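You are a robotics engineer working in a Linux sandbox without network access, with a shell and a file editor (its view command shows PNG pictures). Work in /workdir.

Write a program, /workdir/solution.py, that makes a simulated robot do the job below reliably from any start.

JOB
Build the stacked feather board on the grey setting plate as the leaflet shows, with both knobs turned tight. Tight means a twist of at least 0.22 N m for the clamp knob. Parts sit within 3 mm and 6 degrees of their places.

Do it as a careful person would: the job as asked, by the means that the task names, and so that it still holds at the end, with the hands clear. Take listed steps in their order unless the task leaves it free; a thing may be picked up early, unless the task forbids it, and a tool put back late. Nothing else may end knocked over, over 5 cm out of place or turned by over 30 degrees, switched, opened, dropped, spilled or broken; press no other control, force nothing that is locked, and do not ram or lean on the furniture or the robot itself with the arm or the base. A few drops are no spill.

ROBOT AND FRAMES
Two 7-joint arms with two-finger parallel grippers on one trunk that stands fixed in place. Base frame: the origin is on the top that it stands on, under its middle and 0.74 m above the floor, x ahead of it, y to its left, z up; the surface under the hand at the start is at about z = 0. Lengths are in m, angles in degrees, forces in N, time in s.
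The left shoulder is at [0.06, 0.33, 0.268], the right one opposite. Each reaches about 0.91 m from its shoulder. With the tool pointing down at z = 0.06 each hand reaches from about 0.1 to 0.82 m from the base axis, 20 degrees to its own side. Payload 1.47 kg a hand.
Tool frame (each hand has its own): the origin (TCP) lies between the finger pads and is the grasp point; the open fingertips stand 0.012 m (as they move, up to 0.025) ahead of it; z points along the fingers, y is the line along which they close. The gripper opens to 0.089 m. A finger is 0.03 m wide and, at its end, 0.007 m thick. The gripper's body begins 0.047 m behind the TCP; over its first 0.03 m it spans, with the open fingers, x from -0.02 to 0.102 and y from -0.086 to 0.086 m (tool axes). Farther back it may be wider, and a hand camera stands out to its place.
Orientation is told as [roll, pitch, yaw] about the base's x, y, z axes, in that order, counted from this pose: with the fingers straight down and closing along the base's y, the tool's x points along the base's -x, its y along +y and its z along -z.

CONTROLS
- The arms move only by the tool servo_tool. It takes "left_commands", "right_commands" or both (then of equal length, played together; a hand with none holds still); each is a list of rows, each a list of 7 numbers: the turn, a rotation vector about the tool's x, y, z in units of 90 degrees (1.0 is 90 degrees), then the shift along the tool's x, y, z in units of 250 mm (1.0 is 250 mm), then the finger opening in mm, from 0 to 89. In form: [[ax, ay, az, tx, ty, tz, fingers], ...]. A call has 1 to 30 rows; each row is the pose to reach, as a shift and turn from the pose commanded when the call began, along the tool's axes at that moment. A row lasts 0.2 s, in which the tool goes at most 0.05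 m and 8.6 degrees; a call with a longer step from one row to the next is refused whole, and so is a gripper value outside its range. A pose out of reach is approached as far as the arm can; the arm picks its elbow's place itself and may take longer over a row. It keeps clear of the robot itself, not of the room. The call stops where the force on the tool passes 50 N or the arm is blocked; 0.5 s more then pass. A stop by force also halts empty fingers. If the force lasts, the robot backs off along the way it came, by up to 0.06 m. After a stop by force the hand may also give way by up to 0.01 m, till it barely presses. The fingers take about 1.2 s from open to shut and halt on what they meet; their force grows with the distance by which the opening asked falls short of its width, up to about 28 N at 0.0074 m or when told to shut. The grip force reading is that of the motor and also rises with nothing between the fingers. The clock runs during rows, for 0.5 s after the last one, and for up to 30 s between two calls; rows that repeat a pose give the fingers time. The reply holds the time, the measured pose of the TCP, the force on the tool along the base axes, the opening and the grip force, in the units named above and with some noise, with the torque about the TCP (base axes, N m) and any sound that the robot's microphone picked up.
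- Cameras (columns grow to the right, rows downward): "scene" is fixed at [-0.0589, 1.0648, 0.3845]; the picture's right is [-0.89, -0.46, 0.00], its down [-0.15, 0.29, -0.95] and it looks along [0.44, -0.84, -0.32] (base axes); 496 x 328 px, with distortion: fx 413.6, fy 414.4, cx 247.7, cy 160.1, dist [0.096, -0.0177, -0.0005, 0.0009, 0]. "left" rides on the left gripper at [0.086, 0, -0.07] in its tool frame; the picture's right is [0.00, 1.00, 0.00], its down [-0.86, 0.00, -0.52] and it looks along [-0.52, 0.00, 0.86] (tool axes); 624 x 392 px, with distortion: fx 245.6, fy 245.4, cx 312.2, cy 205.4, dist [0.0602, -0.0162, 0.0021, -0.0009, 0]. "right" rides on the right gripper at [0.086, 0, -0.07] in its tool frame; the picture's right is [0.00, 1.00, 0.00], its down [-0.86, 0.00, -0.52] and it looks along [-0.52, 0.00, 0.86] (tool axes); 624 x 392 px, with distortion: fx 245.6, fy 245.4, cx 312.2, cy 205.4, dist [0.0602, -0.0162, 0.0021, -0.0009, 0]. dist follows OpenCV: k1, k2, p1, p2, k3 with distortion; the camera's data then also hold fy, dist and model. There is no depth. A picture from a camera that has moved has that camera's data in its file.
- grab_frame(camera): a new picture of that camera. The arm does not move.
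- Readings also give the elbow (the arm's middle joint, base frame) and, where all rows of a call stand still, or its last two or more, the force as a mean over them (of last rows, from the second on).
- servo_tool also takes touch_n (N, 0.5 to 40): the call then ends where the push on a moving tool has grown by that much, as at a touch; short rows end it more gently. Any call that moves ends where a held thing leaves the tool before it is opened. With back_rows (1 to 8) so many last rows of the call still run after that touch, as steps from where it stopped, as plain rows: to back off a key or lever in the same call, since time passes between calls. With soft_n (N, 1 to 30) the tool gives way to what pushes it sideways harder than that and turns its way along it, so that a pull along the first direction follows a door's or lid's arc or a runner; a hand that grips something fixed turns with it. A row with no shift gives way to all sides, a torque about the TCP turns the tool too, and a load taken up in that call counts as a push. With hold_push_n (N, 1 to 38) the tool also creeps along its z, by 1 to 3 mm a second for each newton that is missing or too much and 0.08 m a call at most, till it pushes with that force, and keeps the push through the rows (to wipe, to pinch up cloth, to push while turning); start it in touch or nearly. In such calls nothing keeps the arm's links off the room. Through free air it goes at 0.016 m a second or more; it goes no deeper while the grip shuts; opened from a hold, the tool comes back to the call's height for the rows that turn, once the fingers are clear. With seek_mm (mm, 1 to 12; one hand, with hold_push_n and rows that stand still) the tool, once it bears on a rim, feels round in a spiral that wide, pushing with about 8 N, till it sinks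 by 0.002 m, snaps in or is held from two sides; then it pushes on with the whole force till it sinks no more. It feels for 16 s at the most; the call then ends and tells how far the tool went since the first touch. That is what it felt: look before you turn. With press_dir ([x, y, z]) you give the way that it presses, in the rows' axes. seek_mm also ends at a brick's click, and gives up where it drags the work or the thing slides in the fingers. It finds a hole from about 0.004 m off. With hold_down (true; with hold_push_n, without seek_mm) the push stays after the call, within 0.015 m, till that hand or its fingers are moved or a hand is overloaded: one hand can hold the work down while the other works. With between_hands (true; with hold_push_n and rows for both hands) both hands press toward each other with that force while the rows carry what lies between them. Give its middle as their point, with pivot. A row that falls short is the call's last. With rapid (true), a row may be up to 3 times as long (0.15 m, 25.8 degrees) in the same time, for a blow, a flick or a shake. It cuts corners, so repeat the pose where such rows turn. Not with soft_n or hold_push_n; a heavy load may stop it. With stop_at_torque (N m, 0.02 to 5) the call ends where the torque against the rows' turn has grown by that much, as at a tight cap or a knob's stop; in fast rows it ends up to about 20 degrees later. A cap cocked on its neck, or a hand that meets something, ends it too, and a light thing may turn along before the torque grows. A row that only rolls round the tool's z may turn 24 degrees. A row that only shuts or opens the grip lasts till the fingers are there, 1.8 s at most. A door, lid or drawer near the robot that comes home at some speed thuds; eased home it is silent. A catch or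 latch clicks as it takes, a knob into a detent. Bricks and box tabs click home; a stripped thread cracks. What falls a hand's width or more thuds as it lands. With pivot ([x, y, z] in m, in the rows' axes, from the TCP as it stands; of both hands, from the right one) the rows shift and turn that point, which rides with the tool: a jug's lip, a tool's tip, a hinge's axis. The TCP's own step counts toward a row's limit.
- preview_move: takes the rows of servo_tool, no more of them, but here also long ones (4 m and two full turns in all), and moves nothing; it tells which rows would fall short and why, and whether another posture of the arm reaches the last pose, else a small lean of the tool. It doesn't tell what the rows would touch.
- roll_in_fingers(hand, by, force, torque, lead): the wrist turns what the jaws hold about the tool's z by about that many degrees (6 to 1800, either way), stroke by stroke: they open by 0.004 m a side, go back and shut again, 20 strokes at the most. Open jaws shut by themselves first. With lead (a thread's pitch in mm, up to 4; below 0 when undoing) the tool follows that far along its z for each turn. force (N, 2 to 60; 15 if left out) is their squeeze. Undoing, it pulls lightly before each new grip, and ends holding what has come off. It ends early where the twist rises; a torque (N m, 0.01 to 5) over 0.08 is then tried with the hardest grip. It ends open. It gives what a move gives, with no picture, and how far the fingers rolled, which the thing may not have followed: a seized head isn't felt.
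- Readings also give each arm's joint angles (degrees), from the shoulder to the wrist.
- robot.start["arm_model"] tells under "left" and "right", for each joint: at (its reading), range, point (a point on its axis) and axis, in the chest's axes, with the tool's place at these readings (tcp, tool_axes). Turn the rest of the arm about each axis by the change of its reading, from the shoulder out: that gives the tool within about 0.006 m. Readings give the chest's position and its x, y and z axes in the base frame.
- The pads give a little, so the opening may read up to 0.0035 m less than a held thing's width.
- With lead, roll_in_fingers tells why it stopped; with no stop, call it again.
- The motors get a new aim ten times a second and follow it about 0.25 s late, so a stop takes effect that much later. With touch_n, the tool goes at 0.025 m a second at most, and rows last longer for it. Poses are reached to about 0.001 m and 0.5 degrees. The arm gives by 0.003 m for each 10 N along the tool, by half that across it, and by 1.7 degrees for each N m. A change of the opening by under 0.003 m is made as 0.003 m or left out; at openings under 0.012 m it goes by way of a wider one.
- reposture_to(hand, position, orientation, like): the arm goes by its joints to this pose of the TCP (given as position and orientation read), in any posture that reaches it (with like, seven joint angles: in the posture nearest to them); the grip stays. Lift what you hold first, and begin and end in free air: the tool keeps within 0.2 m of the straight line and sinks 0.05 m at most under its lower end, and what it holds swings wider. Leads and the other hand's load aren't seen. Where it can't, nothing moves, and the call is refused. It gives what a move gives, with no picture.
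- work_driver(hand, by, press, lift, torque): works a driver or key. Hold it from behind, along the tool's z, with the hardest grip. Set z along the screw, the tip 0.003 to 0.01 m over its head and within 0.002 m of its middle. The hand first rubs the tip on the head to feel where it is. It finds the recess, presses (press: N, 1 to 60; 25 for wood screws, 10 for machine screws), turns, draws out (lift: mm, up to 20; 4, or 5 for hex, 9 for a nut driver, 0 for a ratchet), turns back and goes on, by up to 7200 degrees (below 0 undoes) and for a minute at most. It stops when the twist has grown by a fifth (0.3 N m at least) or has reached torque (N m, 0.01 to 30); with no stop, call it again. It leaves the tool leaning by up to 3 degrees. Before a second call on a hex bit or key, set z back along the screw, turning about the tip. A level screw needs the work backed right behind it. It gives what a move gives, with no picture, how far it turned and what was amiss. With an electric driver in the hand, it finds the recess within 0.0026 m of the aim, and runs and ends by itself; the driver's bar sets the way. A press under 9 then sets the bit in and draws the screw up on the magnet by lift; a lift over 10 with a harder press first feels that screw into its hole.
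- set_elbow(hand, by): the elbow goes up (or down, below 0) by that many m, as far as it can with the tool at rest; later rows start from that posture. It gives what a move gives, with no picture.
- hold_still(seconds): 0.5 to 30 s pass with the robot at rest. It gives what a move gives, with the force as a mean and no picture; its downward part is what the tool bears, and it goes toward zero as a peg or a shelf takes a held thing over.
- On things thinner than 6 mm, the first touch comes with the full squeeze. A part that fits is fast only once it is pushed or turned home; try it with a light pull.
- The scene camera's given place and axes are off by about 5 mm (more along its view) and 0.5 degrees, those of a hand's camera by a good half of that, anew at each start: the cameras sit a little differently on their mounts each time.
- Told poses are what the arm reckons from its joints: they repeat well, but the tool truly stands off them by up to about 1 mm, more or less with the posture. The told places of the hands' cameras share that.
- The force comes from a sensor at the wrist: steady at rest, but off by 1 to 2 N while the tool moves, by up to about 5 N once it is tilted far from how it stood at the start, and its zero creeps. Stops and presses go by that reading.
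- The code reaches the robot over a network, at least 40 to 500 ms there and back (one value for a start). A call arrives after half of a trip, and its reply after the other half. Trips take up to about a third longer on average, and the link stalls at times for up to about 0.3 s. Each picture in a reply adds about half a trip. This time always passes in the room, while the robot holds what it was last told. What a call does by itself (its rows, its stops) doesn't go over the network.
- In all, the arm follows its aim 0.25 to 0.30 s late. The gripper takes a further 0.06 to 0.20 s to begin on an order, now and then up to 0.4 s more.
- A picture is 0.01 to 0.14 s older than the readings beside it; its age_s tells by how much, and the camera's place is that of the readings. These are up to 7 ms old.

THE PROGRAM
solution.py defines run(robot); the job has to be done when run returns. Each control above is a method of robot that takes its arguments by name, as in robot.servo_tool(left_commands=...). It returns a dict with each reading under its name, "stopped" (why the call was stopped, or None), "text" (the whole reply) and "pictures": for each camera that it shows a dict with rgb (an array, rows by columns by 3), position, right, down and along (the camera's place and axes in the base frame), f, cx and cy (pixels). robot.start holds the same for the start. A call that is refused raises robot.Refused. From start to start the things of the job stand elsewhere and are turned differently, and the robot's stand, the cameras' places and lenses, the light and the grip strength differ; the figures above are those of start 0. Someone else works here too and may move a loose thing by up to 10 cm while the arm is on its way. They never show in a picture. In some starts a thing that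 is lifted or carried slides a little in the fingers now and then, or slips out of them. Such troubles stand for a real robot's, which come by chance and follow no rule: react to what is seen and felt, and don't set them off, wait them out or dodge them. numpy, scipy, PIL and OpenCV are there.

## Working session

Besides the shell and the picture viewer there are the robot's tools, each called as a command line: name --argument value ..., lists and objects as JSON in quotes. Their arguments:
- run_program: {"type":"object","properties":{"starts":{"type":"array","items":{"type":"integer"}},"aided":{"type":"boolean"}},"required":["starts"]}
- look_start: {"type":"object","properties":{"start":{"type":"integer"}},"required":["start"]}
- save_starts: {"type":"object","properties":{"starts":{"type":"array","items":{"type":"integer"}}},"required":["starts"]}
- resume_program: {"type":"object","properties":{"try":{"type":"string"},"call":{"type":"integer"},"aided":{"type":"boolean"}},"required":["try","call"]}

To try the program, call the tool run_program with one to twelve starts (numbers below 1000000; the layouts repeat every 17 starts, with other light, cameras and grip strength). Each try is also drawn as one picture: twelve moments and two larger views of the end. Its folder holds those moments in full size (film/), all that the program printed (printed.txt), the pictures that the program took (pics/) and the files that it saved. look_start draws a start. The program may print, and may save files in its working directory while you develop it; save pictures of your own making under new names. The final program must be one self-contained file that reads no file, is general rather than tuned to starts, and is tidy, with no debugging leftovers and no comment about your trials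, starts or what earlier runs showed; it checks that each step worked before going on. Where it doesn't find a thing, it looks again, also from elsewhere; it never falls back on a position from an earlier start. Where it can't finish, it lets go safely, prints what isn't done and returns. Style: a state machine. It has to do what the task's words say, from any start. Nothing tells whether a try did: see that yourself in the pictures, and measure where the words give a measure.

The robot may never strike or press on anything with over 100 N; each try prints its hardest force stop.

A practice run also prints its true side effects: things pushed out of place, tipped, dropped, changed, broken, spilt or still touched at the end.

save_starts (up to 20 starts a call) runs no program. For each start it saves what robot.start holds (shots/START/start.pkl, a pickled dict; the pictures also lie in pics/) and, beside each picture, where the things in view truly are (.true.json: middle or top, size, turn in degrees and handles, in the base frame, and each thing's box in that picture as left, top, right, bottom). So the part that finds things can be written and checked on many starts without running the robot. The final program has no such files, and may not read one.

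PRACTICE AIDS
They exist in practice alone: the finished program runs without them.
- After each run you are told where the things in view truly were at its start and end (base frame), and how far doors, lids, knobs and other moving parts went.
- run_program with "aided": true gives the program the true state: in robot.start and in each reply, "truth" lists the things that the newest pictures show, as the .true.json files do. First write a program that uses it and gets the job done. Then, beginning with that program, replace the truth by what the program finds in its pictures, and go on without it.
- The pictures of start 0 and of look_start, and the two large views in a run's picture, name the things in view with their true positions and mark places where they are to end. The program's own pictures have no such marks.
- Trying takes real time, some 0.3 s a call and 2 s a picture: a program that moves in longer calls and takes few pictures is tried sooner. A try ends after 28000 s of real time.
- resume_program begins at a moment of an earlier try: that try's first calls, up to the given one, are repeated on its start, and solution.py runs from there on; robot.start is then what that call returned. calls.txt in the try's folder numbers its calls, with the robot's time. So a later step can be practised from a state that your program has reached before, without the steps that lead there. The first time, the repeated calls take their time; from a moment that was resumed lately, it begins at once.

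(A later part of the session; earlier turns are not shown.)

```bash
cd /workdir; W=220 ./lg 030
```

```text
== /workdir/runs/030_start2
[choose call 269 t 503]
 lying [(273, [-1.0, 0.3, -0.0]), (273, [-1.0, 0.3, -0.0]), (273, [-1.0, 0.3, -0.0]), (273, [-1.0, 0.3, -0.0]), (273, [-1.0, 0.3, -0.0]), (273, [-1.0, 0.3, -0.0])]
 lying [(223, [0.9, -0.5, -0.0]), (223, [0.9, -0.5, -0.0]), (222, [0.9, -0.5, -0.0]), (222, [0.9, -0.5, -0.0]), (221, [0.9, -0.5, -0.0]), (223, [0.9, -0.5, -0.0])]
 fallen [(0.6399999856948853, [0.393, 0.209, 0.0]), (0.6000000238418579, [0.522, 0.275, 0.0])] [0.83, 0.74]
 lying [(216, [-1.0, 0.3, -0.0]), (216, [-1.0, 0.3, -0.0]), (216, [-1.0, 0.3, -0.0]), (216, [-1.0, 0.3, -0.0]), (216, [-1.0, 0.3, -0.0]), (219, [-1.0, 0.3, -0.0])]
 fallen [(0.6299999952316284, [0.394, 0.21, 0.0])] [0.77]
 lies [382.23 210.22 8.11] [-0.95 0.31 -0. ] [([0.385, 0.21, 0.008], 90)]
[choose call 282 t 536]
 lying [(200, [0.9, -0.5, -0.0]), (200, [0.9, -0.5, -0.0]), (199, [0.9, -0.5, -0.0]), (199, [0.9, -0.5, -0.0]), (178, [0.9, -0.5, -0.0]), (200, [0.9, -0.5, -0.0])]
 fallen [(0.5600000023841858, [0.521, 0.275, 0.0])] [0.72]
 lying [(182, [0.9, -0.5, -0.0]), (182, [0.9, -0.5, -0.0]), (182, [0.9, -0.5, -0.0]), (182, [0.9, -0.5, -0.0]), (182, [0.9, -0.5, -0.0]), (182, [0.9, -0.5, -0.0])]
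 fallen [(0.5299999713897705, [0.521, 0.277, 0.0])] [0.64]
 lies [527.28 264.33 5.57] [0.87 -0.5 0. ] [([0.528, 0.266, 0.006], 90)]
[choose call 294 t 568]
 fallen [] []
[choose call 300 t 584]
 lying [(277, [-1.0, 0.3, -0.0]), (277, [-1.0, 0.3, -0.0]), (277, [-1.0, 0.3, -0.0]), (264, [0.9, -0.5, -0.0]), (264, [0.9, -0.5, -0.0]), (277, [-1.0, 0.3, -0.0])]
 fallen [(0.6600000262260437, [0.597, -0.053, 0.0])] [0.84]
 lying [(149, [-1.0, 0.3, -0.0]), (149, [-1.0, 0.3, -0.0]), (149, [-1.0, 0.3, -0.0]), (142, [0.9, -0.5, -0.0]), (142, [0.9, -0.5, -0.0]), (149, [-0.9, 0.3, 0.0])]
 fallen [(0.6700000166893005, [0.599, -0.052, 0.0])] [0.83]
 lies [601.87 -46.89 8.11] [-0.95 0.31 -0. ] [([0.601, -0.048, 0.008], 90)]
[choose call 313 t 620]
 None fallen feather [371. 218.] left [25. -48. -4. 178. -56. 19. 69.] gap 15 lean 40 62 
 gap 16.0 [-0.04 0.12 -0.39]
 refused left [25. -48. -4. 178. -56. 19. 69.] [-40. 13. -1. 126. 58. 81. -51.]
 set down [-0.25 -0.07 -0.11] False
set_down: the feather does not stand where it was put
[recover call 341 t 666]
[choose call 344 t 669]
 lying [(179, [0.9, -0.5, -0.0]), (179, [0.9, -0.5, -0.0]), (179, [0.9, -0.5, -0.0]), (168, [0.9, -0.5, -0.0]), (168, [0.9, -0.5, -0.0]), (189, [0.8, -0.6, -0.0])]
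 fallen [(0.6299999952316284, [0.489, 0.426, 0.0])] [0.55]
 lying [(139, [0.9, -0.5, -0.0]), (139, [0.9, -0.5, -0.0]), (138, [0.9, -0.5, -0.0]), (138, [0.9, -0.5, -0.0]), (120, [0.9, -0.5, -0.0]), (140, [0.8, -0.5, 0.0])]
 fallen [(0.5299999713897705, [0.487, 0.429, 0.0])] [0.53]
 lies [481.56 435.59 5.57] [0.87 -0.5 -0. ] [([0.482, 0.436, 0.006], 90)]
[choose call 356 t 698]
 None fallen feather [615. -41.] left [25. 44. -1. 65. 29. 76. -106.] gap 37 lean 28 62 
 gap 16.0 [-0.05 -0.16 0.29]
 set down [-0.23 -0.16 0.09] False
set_down: the feather does not stand where it was put
[recover call 378 t 743]
[choose call 381 t 746]
 lying [(280, [-1.0, 0.3, -0.0]), (280, [-1.0, 0.3, -0.0]), (279, [-1.0, 0.3, -0.0]), (268, [0.9, -0.5, -0.0]), (268, [0.9, -0.5, -0.0]), (280, [-1.0, 0.3, -0.0])]
 fallen [(0.6600000262260437, [0.486, 0.221, 0.0])] [0.83]
 lying [(217, [-1.0, 0.3, -0.0]), (217, [-1.0, 0.3, -0.0]), (217, [-1.0, 0.3, -0.0]), (191, [0.9, -0.5, -0.0]), (191, [0.9, -0.5, -0.0]), (218, [-1.0, 0.3, -0.0])]
 fallen [(0.6499999761581421, [0.485, 0.224, 0.0])] [0.8]
 lies [488.22 212.85 8.11] [-0.95 0.31 -0. ] [([0.488, 0.215, 0.008], 90)]
[choose call 393 t 778]
 None fallen feather [468. 439.] left [-23. -8. -3. 140. 38. 46. 80.] gap 27 lean 28 62 
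 gap 16.0 [0.08 -0.09 0.29]
 set down [-0.29 -0.36 -0.41] False
set_down: the feather does not stand where it was put
[recover call 414 t 815]
[choose call 417 t 818]
 lying [(112, [-0.0, -0.0, 1.0]), (112, [-0.0, -0.0, 1.0]), (112, [-0.0, -0.0, 1.0]), (111, [-0.0, -0.0, 1.0]), (87, [-0.0, -0.0, -1.0]), (112, [-0.0, -0.0, 1.0])]
 fallen [(0.4000000059604645, [0.495, 0.387, 0.0])] [0.56]
 fallen [] []
 lies [482.23 395.55 7.99] [-0. -0. 1.] [([0.481, 0.397, 0.008], 180)]
[choose call 429 t 847]
 None fallen feather [484. 200.] left [26. 15. 1. 108. -21. 78. 142.] gap 17 lean 28 62 
 gap 16.0 [0.23 0.41 -0.11]
 refused left [27. 15. 0. 108. -20. 78. 142.] [43. -1. 1. 144. -77. 64. -132.]
 set down [-0.13 0.54 -0.21] False
set_down: the feather does not stand where it was put
[recover call 456 t 898]
[choose call 459 t 901]
 lying [(281, [-1.0, 0.3, -0.0]), (281, [-1.0, 0.3, -0.0]), (281, [-1.0, 0.3, -0.0]), (279, [-1.0, 0.3, -0.0]), (268, [0.9, -0.5, -0.0]), (281, [-0.9, 0.3, -0.0])]
 fallen [(0.6600000262260437, [0.489, 0.218, 0.0])] [0.84]
 lying [(222, [-1.0, 0.3, -0.0]), (222, [-1.0, 0.3, -0.0]), (222, [-1.0, 0.3, -0.0]), (222, [-1.0, 0.3, -0.0]), (197, [0.9, -0.5, -0.0]), (222, [-1.0, 0.3, -0.0])]
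 fallen [(0.6600000262260437, [0.487, 0.222, 0.0])] [0.82]
 lies [490.95 212.91 8.11] [-0.95 0.31 0. ] [([0.491, 0.215, 0.008], 90)]
[choose call 471 t 933]
 None fallen feather [493. 391.] left [-10. -6. 0. 134. 0. 52. -36.] gap 25 lean 0 62 
 gap 8.0 [-0.14 0.37 -0.36]
 set down [0.05 0.21 0.07] False
set_down: the feather does not stand where it was put
[recover call 492 t 970]
[choose call 495 t 973]
 lying [(105, [-0.0, -0.0, 1.0]), (105, [-0.0, -0.0, 1.0]), (105, [-0.0, -0.0, 1.0]), (82, [-0.0, -0.0, -1.0]), (81, [-0.0, -0.0, -1.0]), (105, [-0.0, -0.0, 1.0])]
 fallen [(0.3400000035762787, [0.474, 0.381, 0.0])] [0.53]
 fallen [] []
 lies [468.39 393.67 7.99] [0. -0. 1.] [([0.468, 0.396, 0.008], 180)]
[choose call 507 t 1001]
 None fallen feather [487. 200.] left [-6. -3. -2. 141. 65. 56. -127.] gap 14 lean 50 62 
 gap 16.0 [0.08 -0.3 0.25]
 set down [0.37 0.07 0.09] False
[choose call 529 t 1043]
 None fallen feather [474. 383.] left [-27. -5. -2. 138. 48. 59. 58.] gap 15 lean 40 62 
 gap 8.0 [0.23 -0.15 -0.21]
 set down [0.01 0.26 0.57] True
set_down: the feather does not stand where it was put
[recover call 550 t 1080]
[choose call 553 t 1083]
 lying [(269, [-1.0, 0.3, -0.0]), (269, [-1.0, 0.3, -0.0]), (269, [-1.0, 0.3, -0.0]), (269, [-1.0, 0.3, -0.0]), (255, [-1.0, 0.3, -0.0]), (269, [-1.0, 0.3, -0.0])]
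 lying [(169, [0.9, -0.5, -0.0]), (169, [0.9, -0.5, -0.0]), (169, [0.9, -0.5, -0.0]), (169, [0.9, -0.5, -0.0]), (169, [0.9, -0.5, -0.0]), (261, [0.9, -0.4, -0.0])]
 lying [(140, [0.9, -0.5, -0.0]), (140, [0.9, -0.5, -0.0]), (140, [0.9, -0.5, -0.0]), (140, [0.9, -0.5, -0.0]), (140, [0.9, -0.5, -0.0]), (261, [0.9, -0.5, 0.0])]
 fallen [(0.6600000262260437, [0.435, 0.426, 0.0]), (0.4000000059604645, [0.45, 0.426, 0.018]), (0.3100000023841858, [0.45, 0.426, 0.021])] [0.82, 0.8, 0.82]
 lying [(217, [-1.0, 0.3, -0.0]), (217, [-1.0, 0.3, -0.0]), (217, [-1.0, 0.3, -0.0]), (217, [-1.0, 0.3, -0.0]), (217, [-1.0, 0.3, -0.0]), (220, [-1.0, 0.3, -0.0])]
 fallen [(0.6299999952316284, [0.433, 0.426, 0.0])] [0.78]
 lies [442.07 426.04 8.11] [-0.95 0.31 -0. ] [([0.44, 0.426, 0.008], 90)]
[choose call 565 t 1116]
 None fallen feather [455. 420.] left [-70. -35. 55. 150. 46. 45. 139.] gap 14 lean 15 62 
 gap 16.0 [-0.14 -0.23 -0.42]
 set down [0.38 -0.03 -0.11] False
set_down: the feather does not stand where it was put
[recover call 586 t 1153]
[choose call 589 t 1156]
 lying [(279, [-1.0, 0.3, -0.0]), (279, [-1.0, 0.3, -0.0]), (279, [-1.0, 0.3, -0.0]), (279, [-1.0, 0.3, -0.0]), (279, [-1.0, 0.3, -0.0]), (279, [-0.9, 0.3, 0.0])]
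 fallen [(0.6600000262260437, [0.504, 0.42, 0.0])] [0.83]
 lying [(220, [-1.0, 0.3, -0.0]), (219, [-1.0, 0.3, -0.0]), (219, [-1.0, 0.3, -0.0]), (219, [-1.0, 0.3, -0.0]), (219, [-1.0, 0.3, -0.0]), (220, [-0.9, 0.3, 0.0])]
 fallen [(0.6399999856948853, [0.509, 0.422, 0.0])] [0.79]
 lies [496.93 415.68 8.11] [-0.95 0.31 -0. ] [([0.499, 0.417, 0.008], 90)]
[choose call 601 t 1186]
 None fallen feather [483. 418.] left [-48. 14. 38. 111. -5. 72. -161.] gap 18 lean 15 62 
 gap 16.0 [0.31 0.31 0.48]
 refused left [-46. 14. 36. 111. -4. 72. -162.] [-36. 28. -0. 102. 43. 98. 126.]
 set down [-0.15 0.06 -0.31] False
set_down: the feather does not stand where it was put
[recover call 628 t 1239]
[choose call 631 t 1242]
 lying [(279, [-1.0, 0.3, -0.0]), (279, [-1.0, 0.3, -0.0]), (278, [-1.0, 0.3, -0.0]), (278, [-1.0, 0.3, -0.0]), (264, [0.9, -0.5, -0.0]), (279, [-1.0, 0.3, -0.0])]
 fallen [(0.6600000262260437, [0.504, 0.408, 0.0])] [0.83]
 lying [(212, [-1.0, 0.3, -0.0]), (212, [-1.0, 0.3, -0.0]), (212, [-1.0, 0.3, -0.0]), (212, [-1.0, 0.3, -0.0]), (212, [-1.0, 0.3, -0.0]), (214, [-1.0, 0.3, -0.0])]
 fallen [(0.6399999856948853, [0.505, 0.409, 0.0])] [0.77]
 lies [493.72 409.38 8.11] [-0.95 0.31 -0. ] [([0.496, 0.41, 0.008], 90)]
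[choose call 643 t 1275]
 None fallen feather [483. 418.] left [-10. 1. 0. 125. 0. 53. 166.] gap 17 lean 0 62 
 gap 16.0 [0.01 -0.25 -0.29]
 set down [0.27 -0.41 0.19] False
set_down: the feather does not stand where it was put
[recover call 665 t 1312]
[choose call 668 t 1315]
 lying [(177, [0.9, -0.5, -0.0]), (177, [0.9, -0.5, -0.0]), (177, [0.9, -0.5, -0.0]), (165, [0.9, -0.5, -0.0]), (165, [0.9, -0.5, -0.0]), (190, [0.8, -0.6, -0.0])]
 fallen [(0.6299999952316284, [0.507, 0.369, 0.0])] [0.56]
 lying [(135, [0.9, -0.5, -0.0]), (135, [0.9, -0.5, -0.0]), (135, [0.9, -0.5, -0.0]), (116, [0.9, -0.5, -0.0]), (116, [0.9, -0.5, -0.0]), (137, [0.8, -0.6, -0.0])]
 fallen [(0.5199999809265137, [0.509, 0.371, 0.0])] [0.5]
 lies [500.17 367.82 5.57] [0.87 -0.5 -0. ] [([0.501, 0.368, 0.006], 90)]
[choose call 681 t 1349]
 None fallen feather [490. 357.] left [-9. -10. 24. 150. 104. -14. -80.] gap 25 lean 40 62 
 gap 16.0 [0.08 0.1 0.11]
 refused left [-6. -10. 21. 150. 102. -15. -78.] [1. -27. 0. 136. 0. 71. 75.]
 refused left [107. -23. -87. 108. 156. -75. -78.] [-37. 30. -0. 99. 38. 102. 123.]
carry: the left hand was stopped (stopped in row 7 (left hand): the force on the tool passed its limit at 70 N (the readings are from after the stop); the commanded pose is now the measured one)
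[recover call 705 t 1394]
 refused left [62. -42. -31. 98. 122. -46. -61.] [-9. -10. 24. 150. 104. -14. -80.]
 set down [0.18 -0.2 17.01] True
set_down: the feather does not stand where it was put
[recover call 723 t 1426]
[choose call 726 t 1429]
 lying [(266, [-1.0, 0.3, -0.0]), (266, [-1.0, 0.3, -0.0]), (266, [-1.0, 0.3, -0.0]), (265, [-1.0, 0.3, -0.0]), (261, [0.9, -0.5, -0.0]), (266, [-1.0, 0.3, -0.0])]
 lying [(252, [0.9, -0.5, -0.0]), (251, [0.9, -0.5, -0.0]), (251, [0.9, -0.5, -0.0]), (251, [0.9, -0.5, -0.0]), (239, [-1.0, 0.3, -0.0]), (252, [0.9, -0.5, -0.0])]
 fallen [(0.6600000262260437, [0.484, 0.366, 0.0]), (0.6000000238418579, [0.493, 0.261, 0.0])] [0.79, 0.76]
 lying [(142, [0.9, -0.5, -0.0]), (142, [0.9, -0.5, -0.0]), (142, [0.9, -0.5, -0.0]), (142, [0.9, -0.5, -0.0]), (142, [0.9, -0.5, -0.0]), (145, [0.9, -0.5, 0.1])]
 fallen [(0.6200000047683716, [0.492, 0.369, 0.0])] [0.51]
 lies [490.38 367.73 5.57] [0.87 -0.5 -0. ] [([0.481, 0.366, 0.006], 90)]
[choose call 738 t 1460]
 None fallen feather [501. 377.] left [-5. -6. 0. 134. 0. 52. 3.] gap 14 lean 0 62 
take: the fingers met something beside the feather
[recover call 747 t 1475]
[choose call 750 t 1478]
 lying [(173, [0.9, -0.5, -0.0]), (173, [0.9, -0.5, -0.0]), (170, [0.9, -0.5, -0.0]), (170, [0.9, -0.5, -0.0]), (170, [0.9, -0.5, -0.0]), (187, [0.8, -0.7, -0.1])]
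 lying [(242, [0.9, -0.5, -0.0]), (242, [0.9, -0.5, -0.0]), (242, [0.9, -0.5, -0.0]), (241, [0.9, -0.5, -0.0]), (241, [0.9, -0.5, -0.0]), (242, [0.9, -0.5, -0.0])]
 fallen [(0.6399999856948853, [0.489, 0.365, 0.0]), (0.6100000143051147, [0.492, 0.263, 0.0])] [0.52, 0.78]
 lying [(186, [0.9, -0.5, -0.0]), (186, [0.9, -0.5, -0.0]), (186, [0.9, -0.5, -0.0]), (186, [0.9, -0.5, -0.0]), (158, [-1.0, 0.3, -0.0]), (186, [0.9, -0.5, -0.0])]
 fallen [(0.5600000023841858, [0.493, 0.264, 0.0])] [0.71]
 lies [492.48 261.28 5.57] [0.87 -0.5 0. ] [([0.493, 0.263, 0.006], 90)]
[choose call 763 t 1511]
 None fallen feather [501. 250.] left [27. 13. 1. 114. -35. 78. -44.] gap 7 lean 40 62 
 gap 16.0 [-0.4 -0.22 -0.49]
 set down [0.03 -0.48 -0.51] False
set_down: the feather does not stand where it was put
[recover call 784 t 1549]
[choose call 787 t 1552]
 lying [(262, [0.9, -0.5, -0.0]), (262, [0.9, -0.5, -0.0]), (261, [0.9, -0.5, -0.0]), (260, [0.9, -0.5, -0.0]), (260, [0.9, -0.5, -0.0]), (262, [0.9, -0.5, -0.0])]
 lying [(261, [0.9, -0.5, -0.0]), (250, [0.9, -0.5, -0.0]), (233, [-1.0, 0.3, -0.0]), (213, [0.9, -0.5, -0.0]), (213, [0.9, -0.5, -0.0]), (261, [0.9, -0.5, -0.0])]
 fallen [(0.5799999833106995, [0.495, 0.408, 0.0]), (0.5699999928474426, [0.486, 0.366, 0.0])] [0.81, 0.81]
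 lying [(202, [0.9, -0.5, -0.0]), (202, [0.9, -0.5, -0.0]), (202, [0.9, -0.5, -0.0]), (201, [0.9, -0.5, -0.0]), (177, [0.9, -0.5, -0.0]), (202, [0.9, -0.5, -0.0])]
 lying [(202, [0.9, -0.5, -0.0]), (177, [0.9, -0.5, -0.0]), (176, [0.9, -0.5, -0.0]), (170, [0.9, -0.5, -0.0]), (165, [0.9, -0.5, -0.0]), (202, [0.9, -0.5, -0.0])]
 fallen [(0.5199999809265137, [0.492, 0.403, 0.0]), (0.49000000953674316, [0.486, 0.367, 0.0])] [0.77, 0.77]
 lies [491.43 403.01 5.57] [0.87 -0.5 0. ] [([0.491, 0.402, 0.006], 90)]
[choose call 799 t 1583]
 None fallen feather [493. 417.] left [-11. 0. 0. 127. 0. 53. 40.] gap 15 lean 0 62 
take: the fingers met something beside the feather
[recover call 808 t 1598]
[choose call 811 t 1601]
 lying [(260, [0.9, -0.5, -0.0]), (260, [0.9, -0.5, -0.0]), (260, [0.9, -0.5, -0.0]), (260, [0.9, -0.5, -0.0]), (260, [0.9, -0.5, -0.0]), (260, [0.9, -0.5, -0.0])]
 lying [(260, [0.9, -0.5, -0.0]), (249, [0.9, -0.5, -0.0]), (214, [-1.0, 0.3, -0.0]), (214, [-1.0, 0.3, -0.0]), (212, [0.9, -0.5, -0.0]), (260, [0.9, -0.5, -0.0])]
 fallen [(0.5899999737739563, [0.493, 0.405, 0.0]), (0.5799999833106995, [0.487, 0.366, 0.0])] [0.81, 0.81]
 lying [(204, [0.9, -0.5, -0.0]), (204, [0.9, -0.5, -0.0]), (204, [0.9, -0.5, -0.0]), (204, [0.9, -0.5, -0.0]), (179, [0.9, -0.5, -0.0]), (204, [0.9, -0.5, -0.0])]
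 lying [(204, [0.9, -0.5, -0.0]), (179, [0.9, -0.5, -0.0]), (178, [0.9, -0.5, -0.0]), (171, [0.9, -0.5, -0.0]), (166, [0.9, -0.5, -0.0]), (204, [0.9, -0.5, -0.0])]
 fallen [(0.5400000214576721, [0.492, 0.403, 0.0]), (0.47999998927116394, [0.483, 0.367, 0.0])] [0.77, 0.77]
 lies [491.28 402.75 5.57] [0.87 -0.5 -0. ] [([0.491, 0.402, 0.006], 90)]
[choose call 824 t 1635]
 None fallen feather [492. 417.] left [-8. -4. 0. 132. 0. 52. -137.] gap 36 lean 0 62 
take: the fingers met something beside the feather
[recover call 833 t 1654]
[choose call 836 t 1657]
 lying [(258, [0.9, -0.5, -0.0]), (258, [0.9, -0.5, -0.0]), (258, [0.9, -0.5, -0.0]), (258, [0.9, -0.5, -0.0]), (258, [0.9, -0.5, -0.0]), (258, [0.9, -0.5, -0.0])]
 lying [(259, [0.9, -0.5, -0.0]), (247, [0.9, -0.5, -0.0]), (233, [0.9, -0.5, -0.0]), (213, [-1.0, 0.3, -0.0]), (213, [-1.0, 0.3, -0.0]), (259, [0.9, -0.5, -0.0])]
 fallen [(0.5899999737739563, [0.492, 0.405, 0.0]), (0.5799999833106995, [0.486, 0.366, 0.0])] [0.8, 0.8]
< truncated lines 202-358 >
...94]
[choose call 1253 t 2497]
 lying [(187, [0.9, -0.5, -0.0]), (187, [0.9, -0.5, -0.0]), (187, [0.9, -0.5, -0.0]), (178, [0.9, -0.5, -0.0]), (178, [0.9, -0.5, -0.0]), (202, [0.8, -0.6, 0.1])]
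 fallen [(0.6299999952316284, [0.504, 0.423, 0.0])] [0.58]
 lying [(134, [0.9, -0.5, -0.0]), (134, [0.9, -0.5, -0.0]), (134, [0.9, -0.5, -0.0]), (134, [0.9, -0.5, -0.0]), (116, [0.9, -0.5, -0.0]), (137, [0.8, -0.5, -0.0])]
 fallen [(0.47999998927116394, [0.499, 0.426, 0.0])] [0.5]
 lies [492.92 426.43 5.57] [0.87 -0.5 -0. ] [([0.494, 0.427, 0.006], 90)]
[choose call 1265 t 2526]
 None fallen feather [480. 421.] left [-10. 11. 0. 112. -5. 72. 163.] gap 15 lean 15 62 
take: the fingers met something beside the feather
[recover call 1274 t 2540]
[choose call 1277 t 2542]
 lying [(186, [0.9, -0.5, -0.0]), (186, [0.9, -0.5, -0.0]), (186, [0.9, -0.5, -0.0]), (178, [0.9, -0.5, -0.0]), (178, [0.9, -0.5, -0.0]), (200, [0.8, -0.6, -0.0])]
 lying [(186, [0.9, -0.5, -0.0]), (184, [0.9, -0.5, -0.0]), (118, [-0.0, -0.0, -1.0]), (114, [-0.0, -0.0, 1.0]), (114, [-0.0, -0.0, 1.0]), (197, [0.8, -0.6, -0.2])]
 fallen [(0.6299999952316284, [0.504, 0.424, 0.0]), (0.3199999928474426, [0.486, 0.394, 0.0])] [0.58, 0.58]
 lying [(134, [0.9, -0.5, -0.0]), (134, [0.9, -0.5, -0.0]), (134, [0.9, -0.5, -0.0]), (134, [0.9, -0.5, -0.0]), (134, [0.9, -0.5, -0.0]), (136, [0.8, -0.5, -0.0])]
 fallen [(0.4699999988079071, [0.499, 0.426, 0.0])] [0.5]
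 lies [493.02 426.36 5.57] [0.87 -0.5 0. ] [([0.494, 0.427, 0.006], 90)]
[choose call 1290 t 2578]
 None fallen feather [480. 421.] left [-16. -16. 1. 152. 35. 21. -55.] gap 17 lean 28 62 
 gap 16.0 [-0.48 0.58 0.89]
 refused left [-12. -16. -3. 153. 32. 20. -53.] [-39. 23. -0. 110. 45. 94. 126.]
 set down [-0.29 -0.66 -0.01] False
set_down: the feather does not stand where it was put
[recover call 1318 t 2630]
[choose call 1321 t 2634]
 lying [(256, [0.9, -0.5, -0.0]), (255, [0.9, -0.5, -0.0]), (255, [0.9, -0.5, -0.0]), (255, [0.9, -0.5, -0.0]), (255, [0.9, -0.5, -0.0]), (256, [0.9, -0.5, -0.0])]
 fallen [(0.5799999833106995, [0.477, 0.411, 0.0])] [0.79]
 lying [(210, [0.9, -0.5, -0.0]), (210, [0.9, -0.5, -0.0]), (210, [0.9, -0.5, -0.0]), (209, [0.9, -0.5, -0.0]), (209, [0.9, -0.5, -0.0]), (210, [0.9, -0.5, -0.0])]
 fallen [(0.5, [0.475, 0.411, 0.0])] [0.77]
 lies [475.68 410.56 5.57] [0.87 -0.5 -0. ] [([0.471, 0.389, 0.008], 180), ([0.474, 0.411, 0.006], 90)]
[choose call 1334 t 2667]
 None fallen feather [485. 422.] left [-28. -21. 35. 164. 63. -6. -37.] gap 16 lean 40 62 
take: the fingers met something beside the feather
[recover call 1343 t 2683]
[choose call 1346 t 2686]
 lying [(253, [0.9, -0.5, -0.0]), (253, [0.9, -0.5, -0.0]), (253, [0.9, -0.5, -0.0]), (252, [0.9, -0.5, -0.0]), (252, [0.9, -0.5, -0.0]), (253, [0.9, -0.5, -0.0])]
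 fallen [(0.5899999737739563, [0.473, 0.41, 0.0])] [0.79]
 lying [(210, [0.9, -0.5, -0.0]), (210, [0.9, -0.5, -0.0]), (210, [0.9, -0.5, -0.0]), (210, [0.9, -0.5, -0.0]), (210, [0.9, -0.5, -0.0]), (210, [0.9, -0.5, -0.0])]
 fallen [(0.5, [0.475, 0.41, 0.0])] [0.77]
 lies [475.45 410.54 5.57] [0.87 -0.5 -0. ] [([0.471, 0.389, 0.008], 180), ([0.474, 0.411, 0.006], 90)]
[choose call 1359 t 2717]
 None fallen feather [484. 422.] left [-11. -8. 0. 135. 0. 52. 7.] gap 30 lean 0 62 
take: the fingers met something beside the feather
[recover call 1368 t 2733]
[choose call 1371 t 2736]
 lying [(254, [0.9, -0.5, -0.0]), (254, [0.9, -0.5, -0.0]), (254, [0.9, -0.5, -0.0]), (254, [0.9, -0.5, -0.0]), (251, [0.9, -0.5, -0.0]), (254, [0.9, -0.5, -0.0])]
 fallen [(0.5899999737739563, [0.463, 0.407, 0.0])] [0.79]
 lying [(210, [0.9, -0.5, -0.0]), (210, [0.9, -0.5, -0.0]), (210, [0.9, -0.5, -0.0]), (209, [0.9, -0.5, -0.0]), (209, [0.9, -0.5, -0.0]), (210, [0.9, -0.5, -0.0])]
 fallen [(0.5, [0.475, 0.411, 0.0])] [0.77]
 lies [475.2 410.44 5.57] [0.87 -0.5 -0. ] [([0.471, 0.389, 0.008], 180), ([0.474, 0.411, 0.006], 90)]
[choose call 1384 t 2767]
 None fallen feather [484. 422.] left [-16. -9. 5. 142. -2. 32. 9.] gap 21 lean 15 62 
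take: the fingers met something beside the feather
[recover call 1393 t 2782]
[choose call 1396 t 2784]
 lying [(256, [0.9, -0.5, -0.0]), (256, [0.9, -0.5, -0.0]), (256, [0.9, -0.5, -0.0]), (256, [0.9, -0.5, -0.0]), (256, [0.9, -0.5, -0.0]), (256, [0.9, -0.5, -0.0])]
 fallen [(0.5899999737739563, [0.475, 0.41, 0.0])] [0.8]
 lying [(209, [0.9, -0.5, -0.0]), (209, [0.9, -0.5, -0.0]), (208, [0.9, -0.5, -0.0]), (208, [0.9, -0.5, -0.0]), (208, [0.9, -0.5, -0.0]), (209, [0.9, -0.5, -0.0])]
 fallen [(0.5, [0.475, 0.41, 0.0])] [0.77]
 lies [474.99 410.5 5.57] [0.87 -0.5 -0. ] [([0.462, 0.385, 0.008], 180), ([0.474, 0.411, 0.006], 90)]
[choose call 1409 t 2816]
 None fallen feather [484. 422.] left [-8. -21. -4. 160. -16. 14. -159.] gap 8 lean 28 62 
take: the fingers met something beside the feather
[recover call 1418 t 2834]
[choose call 1421 t 2838]
 lying [(255, [0.9, -0.5, -0.0]), (255, [0.9, -0.5, -0.0]), (255, [0.9, -0.5, -0.0]), (255, [0.9, -0.5, -0.0]), (254, [0.9, -0.5, -0.0]), (255, [0.9, -0.5, -0.0])]
 fallen [(0.5899999737739563, [0.472, 0.41, 0.0])] [0.79]
 lying [(210, [0.9, -0.5, -0.0]), (210, [0.9, -0.5, -0.0]), (210, [0.9, -0.5, -0.0]), (210, [0.9, -0.5, -0.0]), (210, [0.9, -0.5, -0.0]), (210, [0.9, -0.5, -0.0])]
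 fallen [(0.49000000953674316, [0.475, 0.411, 0.0])] [0.77]
 lies [475.28 410.22 5.57] [0.87 -0.5 -0. ] [([0.462, 0.386, 0.008], 180), ([0.474, 0.411, 0.006], 90)]
[choose call 1434 t 2868]
 None fallen feather [484. 421.] left [-11. 2. -0. 123. 2. 70. 5.] gap 8 lean 15 62 
take: the fingers met something beside the feather
[recover call 1443 t 2883]
[choose call 1446 t 2886]
 lying [(256, [0.9, -0.5, -0.0]), (256, [0.9, -0.5, -0.0]), (255, [0.9, -0.5, -0.0]), (255, [0.9, -0.5, -0.0]), (255, [0.9, -0.5, -0.0]), (256, [0.9, -0.5, -0.0])]
 fallen [(0.5899999737739563, [0.478, 0.412, 0.0])] [0.79]
 lying [(210, [0.9, -0.5, -0.0]), (210, [0.9, -0.5, -0.0]), (209, [0.9, -0.5, -0.0]), (209, [0.9, -0.5, -0.0]), (209, [0.9, -0.5, -0.0]), (210, [0.9, -0.5, -0.0])]
 fallen [(0.49000000953674316, [0.475, 0.41, 0.0])] [0.77]
 lies [475.32 410.43 5.57] [0.87 -0.5 -0. ] [([0.462, 0.385, 0.008], 180), ([0.474, 0.411, 0.006], 90)]
[choose call 1459 t 2918]
 None fallen feather [484. 422.] left [36. -20. -51. 150. -50. 20. -136.] gap 6 lean 28 62 
 gap 16.0 [0.19 -0.19 -0.01]
 set down [0.52 0.41 -0.21] False
set_down: the feather does not stand where it was put
[recover call 1480 t 2960]
[choose call 1483 t 2963]
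 lying [(259, [0.9, -0.5, -0.0]), (258, [0.9, -0.5, -0.0]), (258, [0.9, -0.5, -0.0]), (244, [-1.0, 0.3, -0.0]), (244, [-1.0, 0.3, -0.0]), (259, [0.9, -0.5, -0.0])]
 fallen [(0.6000000238418579, [0.459, 0.417, 0.0])] [0.8]
 lying [(216, [0.9, -0.5, -0.0]), (216, [0.9, -0.5, -0.0]), (216, [0.9, -0.5, -0.0]), (215, [0.9, -0.5, -0.0]), (174, [0.9, -0.5, -0.0]), (216, [0.9, -0.5, -0.0])]
 lying [(18, [-0.0, -0.0, 1.0]), (18, [-0.0, -0.0, 1.0]), (18, [-0.0, -0.0, 1.0]), (16, [-0.0, -0.0, -1.0]), (15, [-0.0, -0.0, -1.0]), (163, [0.8, -0.5, 0.2])]
 fallen [(0.49000000953674316, [0.477, 0.409, 0.0]), (0.25, [0.471, 0.397, 0.018])] [0.78, 0.62]
 lies [470.63 411.7 5.57] [0.87 -0.5 0. ] [([0.462, 0.385, 0.008], 180), ([0.47, 0.413, 0.006], 90)]
[choose call 1495 t 2996]
 None fallen feather [485. 415.] left [-10. -3. 0. 130. 0. 53. 148.] gap 29 lean 0 62 
take: the fingers met something beside the feather
[recover call 1504 t 3010]
[choose call 1507 t 3013]
 lying [(257, [0.9, -0.5, -0.0]), (257, [0.9, -0.5, -0.0]), (256, [0.9, -0.5, -0.0]), (242, [-1.0, 0.3, -0.0]), (242, [-1.0, 0.3, -0.0]), (257, [0.9, -0.5, -0.0])]
 fallen [(0.6000000238418579, [0.464, 0.415, 0.0])] [0.79]
 lying [(216, [0.9, -0.5, -0.0]), (216, [0.9, -0.5, -0.0]), (216, [0.9, -0.5, -0.0]), (216, [0.9, -0.5, -0.0]), (176, [0.9, -0.5, -0.0]), (216, [0.9, -0.5, -0.0])]
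 lying [(17, [-0.0, -0.0, 1.0]), (17, [-0.0, -0.0, 1.0]), (17, [-0.0, -0.0, 1.0]), (15, [-0.0, -0.0, -1.0]), (15, [-1.0, 0.3, -0.0]), (74, [0.6, 0.3, -0.7])]
 fallen [(0.5099999904632568, [0.477, 0.409, 0.0]), (0.25, [0.471, 0.397, 0.018])] [0.78, 0.45]
 lies [471.08 411.66 5.57] [0.87 -0.5 -0. ] [([0.462, 0.385, 0.008], 180), ([0.47, 0.413, 0.006], 90)]
[choose call 1520 t 3047]
 None fallen feather [485. 415.] left [-5. -9. -7. 141. 12. 36. -43.] gap 25 lean 15 62 
take: the fingers met something beside the feather
[recover call 1529 t 3065]
[choose call 1532 t 3068]
 lying [(257, [0.9, -0.5, -0.0]), (257, [0.9, -0.5, -0.0]), (255, [0.9, -0.5, -0.0]), (242, [-1.0, 0.3, -0.0]), (242, [-1.0, 0.3, -0.0]), (257, [0.9, -0.5, -0.0])]
 fallen [(0.6000000238418579, [0.464, 0.415, 0.0])] [0.8]
 lying [(216, [0.9, -0.5, -0.0]), (216, [0.9, -0.5, -0.0]), (215, [0.9, -0.5, -0.0]), (215, [0.9, -0.5, -0.0]), (174, [0.9, -0.5, -0.0]), (216, [0.9, -0.5, -0.0])]
 lying [(16, [-0.0, -0.0, 1.0]), (16, [-0.0, -0.0, 1.0]), (16, [-0.0, -0.0, 1.0]), (14, [-1.0, 0.3, -0.0]), (14, [-1.0, 0.3, -0.0]), (151, [0.7, -0.3, 0.7])]
 fallen [(0.49000000953674316, [0.477, 0.409, 0.0]), (0.23000000417232513, [0.471, 0.397, 0.018])] [0.78, 0.57]
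 lies [470.83 411.71 5.57] [0.87 -0.5 -0. ] [([0.463, 0.385, 0.008], 180), ([0.47, 0.413, 0.006], 90)]
[choose call 1545 t 3098]
 None fallen feather [485. 415.] left [-5. -9. -7. 141. 12. 36. 136.] gap 16 lean 15 62 
take: the fingers met something beside the feather
[recover call 1554 t 3113]
[choose call 1557 t 3116]
 lying [(256, [0.9, -0.5, -0.0]), (256, [0.9, -0.5, -0.0]), (255, [0.9, -0.5, -0.0]), (241, [-1.0, 0.3, -0.0]), (241, [-1.0, 0.3, -0.0]), (256, [0.9, -0.5, -0.0])]
 fallen [(0.6000000238418579, [0.458, 0.418, 0.0])] [0.79]
 lying [(215, [0.9, -0.5, -0.0]), (215, [0.9, -0.5, -0.0]), (215, [0.9, -0.5, -0.0]), (215, [0.9, -0.5, -0.0]), (174, [0.9, -0.5, -0.0]), (215, [0.9, -0.5, -0.0])]
 lying [(17, [-0.0, -0.0, 1.0]), (17, [-0.0, -0.0, 1.0]), (17, [-0.0, -0.0, 1.0]), (15, [-1.0, 0.3, -0.0]), (15, [-1.0, 0.3, -0.0]), (66, [-0.9, 0.1, 0.4])]
 fallen [(0.5, [0.477, 0.409, 0.0]), (0.23999999463558197, [0.471, 0.397, 0.018])] [0.77, 0.34]
 lies [470.57 411.65 5.57] [0.87 -0.5 -0. ] [([0.463, 0.385, 0.008], 180), ([0.47, 0.413, 0.006], 90)]
[choose call 1570 t 3150]
 None fallen feather [485. 415.] left [-10. 0. 1. 125. -8. 68. 153.] gap 18 lean 15 62 
 gap 16.0 [0.24 0.23 0.08]
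 set down [0.51 0.58 -0.01] False
set_down: the feather does not stand where it was put
[recover call 1591 t 3187]
[choose call 1594 t 3190]
 lying [(261, [0.9, -0.5, -0.0]), (261, [0.9, -0.5, -0.0]), (261, [0.9, -0.5, -0.0]), (261, [0.9, -0.5, -0.0]), (245, [0.9, -0.5, -0.0]), (261, [0.9, -0.5, -0.0])]
 lying [(109, [-0.0, -0.0, 1.0]), (108, [-0.0, -0.0, 1.0]), (84, [-0.0, -0.0, -1.0]), (83, [-0.0, -0.0, -1.0]), (83, [-0.0, -0.0, -1.0]), (109, [-0.0, -0.0, 1.0])]
 fallen [(0.6200000047683716, [0.483, 0.471, 0.0]), (0.3499999940395355, [0.48, 0.387, 0.0])] [0.8, 0.56]
 lying [(210, [0.9, -0.5, -0.0]), (210, [0.9, -0.5, -0.0]), (210, [0.9, -0.5, -0.0]), (209, [0.9, -0.5, -0.0]), (171, [0.9, -0.5, -0.0]), (210, [0.9, -0.5, -0.0])]
 fallen [(0.5199999809265137, [0.487, 0.469, 0.0])] [0.75]
 lies [481.59 471.55 5.57] [0.87 -0.5 -0. ] [([0.481, 0.473, 0.006], 90)]
[choose call 1606 t 3223]
 None fallen feather [496. 475.] left [-20. -3. 0. 130. 0. 53. -41.] gap 26 lean 0 62 
 gap 16.0 [0.38 0.77 -0.29]
 set down [0.15 0.5 2.09] True
set_down: the feather does not stand where it was put
[recover call 1627 t 3261]
[choose call 1630 t 3264]
 lying [(259, [0.9, -0.5, -0.0]), (259, [0.9, -0.5, -0.0]), (259, [0.9, -0.5, -0.0]), (259, [0.9, -0.5, -0.0]), (259, [0.9, -0.5, -0.0]), (259, [0.9, -0.5, -0.0])]
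 lying [(109, [-0.0, -0.0, 1.0]), (108, [-0.0, -0.0, 1.0]), (84, [-0.0, -0.0, -1.0]), (84, [-0.0, -0.0, -1.0]), (83, [-0.0, -0.0, -1.0]), (109, [-0.0, -0.0, 1.0])]
 fallen [(0.6299999952316284, [0.471, 0.456, 0.0]), (0.36000001430511475, [0.48, 0.387, 0.0])] [0.81, 0.56]
 lying [(211, [0.9, -0.5, -0.0]), (211, [0.9, -0.5, -0.0]), (211, [0.9, -0.5, -0.0]), (211, [0.9, -0.5, -0.0]), (211, [0.9, -0.5, -0.0]), (211, [0.9, -0.5, -0.0])]
 fallen [(0.5600000023841858, [0.474, 0.457, 0.0])] [0.78]
 lies [474.51 457.29 5.57] [0.87 -0.5 0. ] [([0.474, 0.457, 0.006], 90)]
[choose call 1642 t 3295]
 None fallen feather [482. 470.] left [-55. 13. 39. 113. -5. 72. -167.] gap 36 lean 15 62 
 gap 16.0 [0.52 0.44 -0.02]
 refused left [-52. 12. 36. 113. -5. 72. -168.] [-40. 39. 0. 83. 33. 111. 121.]
carry: the left hand was stopped (stopped in row 7 (left hand): the held thing left the tool; the commanded pose is now the measured one)
[recover call 1655 t 3323]
[choose call 1659 t 3326]
 lying [(192, [-1.0, 0.3, -0.0]), (192, [-1.0, 0.3, -0.0]), (192, [-1.0, 0.3, -0.0]), (192, [-1.0, 0.3, -0.0]), (180, [0.9, -0.5, -0.0]), (193, [-0.9, 0.3, -0.0])]
 lying [(108, [-0.0, -0.0, 1.0]), (108, [-0.0, -0.0, 1.0]), (84, [-0.0, -0.0, -1.0]), (84, [-0.0, -0.0, -1.0]), (84, [-0.0, -0.0, -1.0]), (108, [-0.0, -0.0, 1.0])]
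 fallen [(0.6299999952316284, [0.377, 0.552, 0.0]), (0.3700000047683716, [0.479, 0.387, 0.0])] [0.78, 0.56]
 lying [(221, [-1.0, 0.3, -0.0]), (221, [-1.0, 0.3, -0.0]), (221, [-1.0, 0.3, -0.0]), (221, [-1.0, 0.3, -0.0]), (220, [-1.0, 0.3, -0.0]), (221, [-1.0, 0.3, -0.0])]
 fallen [(0.6299999952316284, [0.376, 0.552, 0.0])] [0.79]
 lies [382.35 542.55 8.11] [-0.95 0.31 -0. ] [([0.382, 0.544, 0.008], 90)]
[choose call 1672 t 3358]
 None fallen feather [381. 529.] left [-19. -7. 2. 137. -31. 61. 121.] gap 16 lean 28 62 
 gap 16.0 [0.01 0.12 0.69]
 refused left [-19. -7. 2. 137. -31. 61. 121.] [-45. 26. -0. 105. 47. 94. -52.]
 set down [0.27 -0.17 28.49] True
set_down: the feather does not stand where it was put
[recover call 1699 t 3402]
[choose call 1702 t 3405]
 lying [(196, [0.9, -0.5, -0.0]), (196, [0.9, -0.5, -0.0]), (195, [0.9, -0.5, -0.0]), (183, [-1.0, 0.3, -0.0]), (183, [-1.0, 0.3, -0.0]), (204, [0.8, -0.6, 0.0])]
 lying [(123, [-0.0, -0.0, -1.0]), (118, [-0.0, -0.0, 1.0]), (108, [-0.0, -0.0, 1.0]), (107, [-0.0, -0.0, 1.0]), (85, [-0.0, -0.0, -1.0]), (123, [-0.0, -0.0, -1.0])]
 fallen [(0.6299999952316284, [0.489, 0.432, 0.0]), (0.3100000023841858, [0.48, 0.387, 0.0])] [0.6, 0.62]
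 lying [(147, [0.9, -0.5, -0.0]), (147, [0.9, -0.5, -0.0]), (147, [0.9, -0.5, -0.0]), (147, [0.9, -0.5, -0.0]), (146, [0.9, -0.5, -0.0]), (148, [0.8, -0.6, -0.1])]
 fallen [(0.5400000214576721, [0.482, 0.429, 0.0])] [0.54]
 lies [478.06 426.47 5.57] [0.87 -0.5 -0. ] [([0.478, 0.427, 0.006], 90)]
[choose call 1714 t 3436]
 None fallen feather [471. 414.] left [-20. -8. 7. 141. -4. 33. -164.] gap 19 lean 15 62 
 gap 16.0 [0.07 -0.12 -0.32]
 set down [-0.09 -0.22 14.09] True
[choose call 1735 t 3476]
 (0, 72.0) feather [477. 199.] left [16. -7. 0. 134. 0. 52. -21.] gap 36 lean 0 0 place strained
 close [0.18 0.43] 0.0 1.00 0.77
 gap 8.0 [-0.17 -0.36 0.24]
 base [-0.04 -0.38 -0.2 ] -0.8 0.53 0.84 held [0.5 -0.01] 0.83 0.90
 enter (0, 0) [-0.26 -0.09 -4.15] [0. 0. -0.2] False
 check body [-0.26 -1.73] -0.5 0.69 0.95 check feather [0.12 0.62] -0.1 0.65 0.99
[choose call 1757 t 3514]
```

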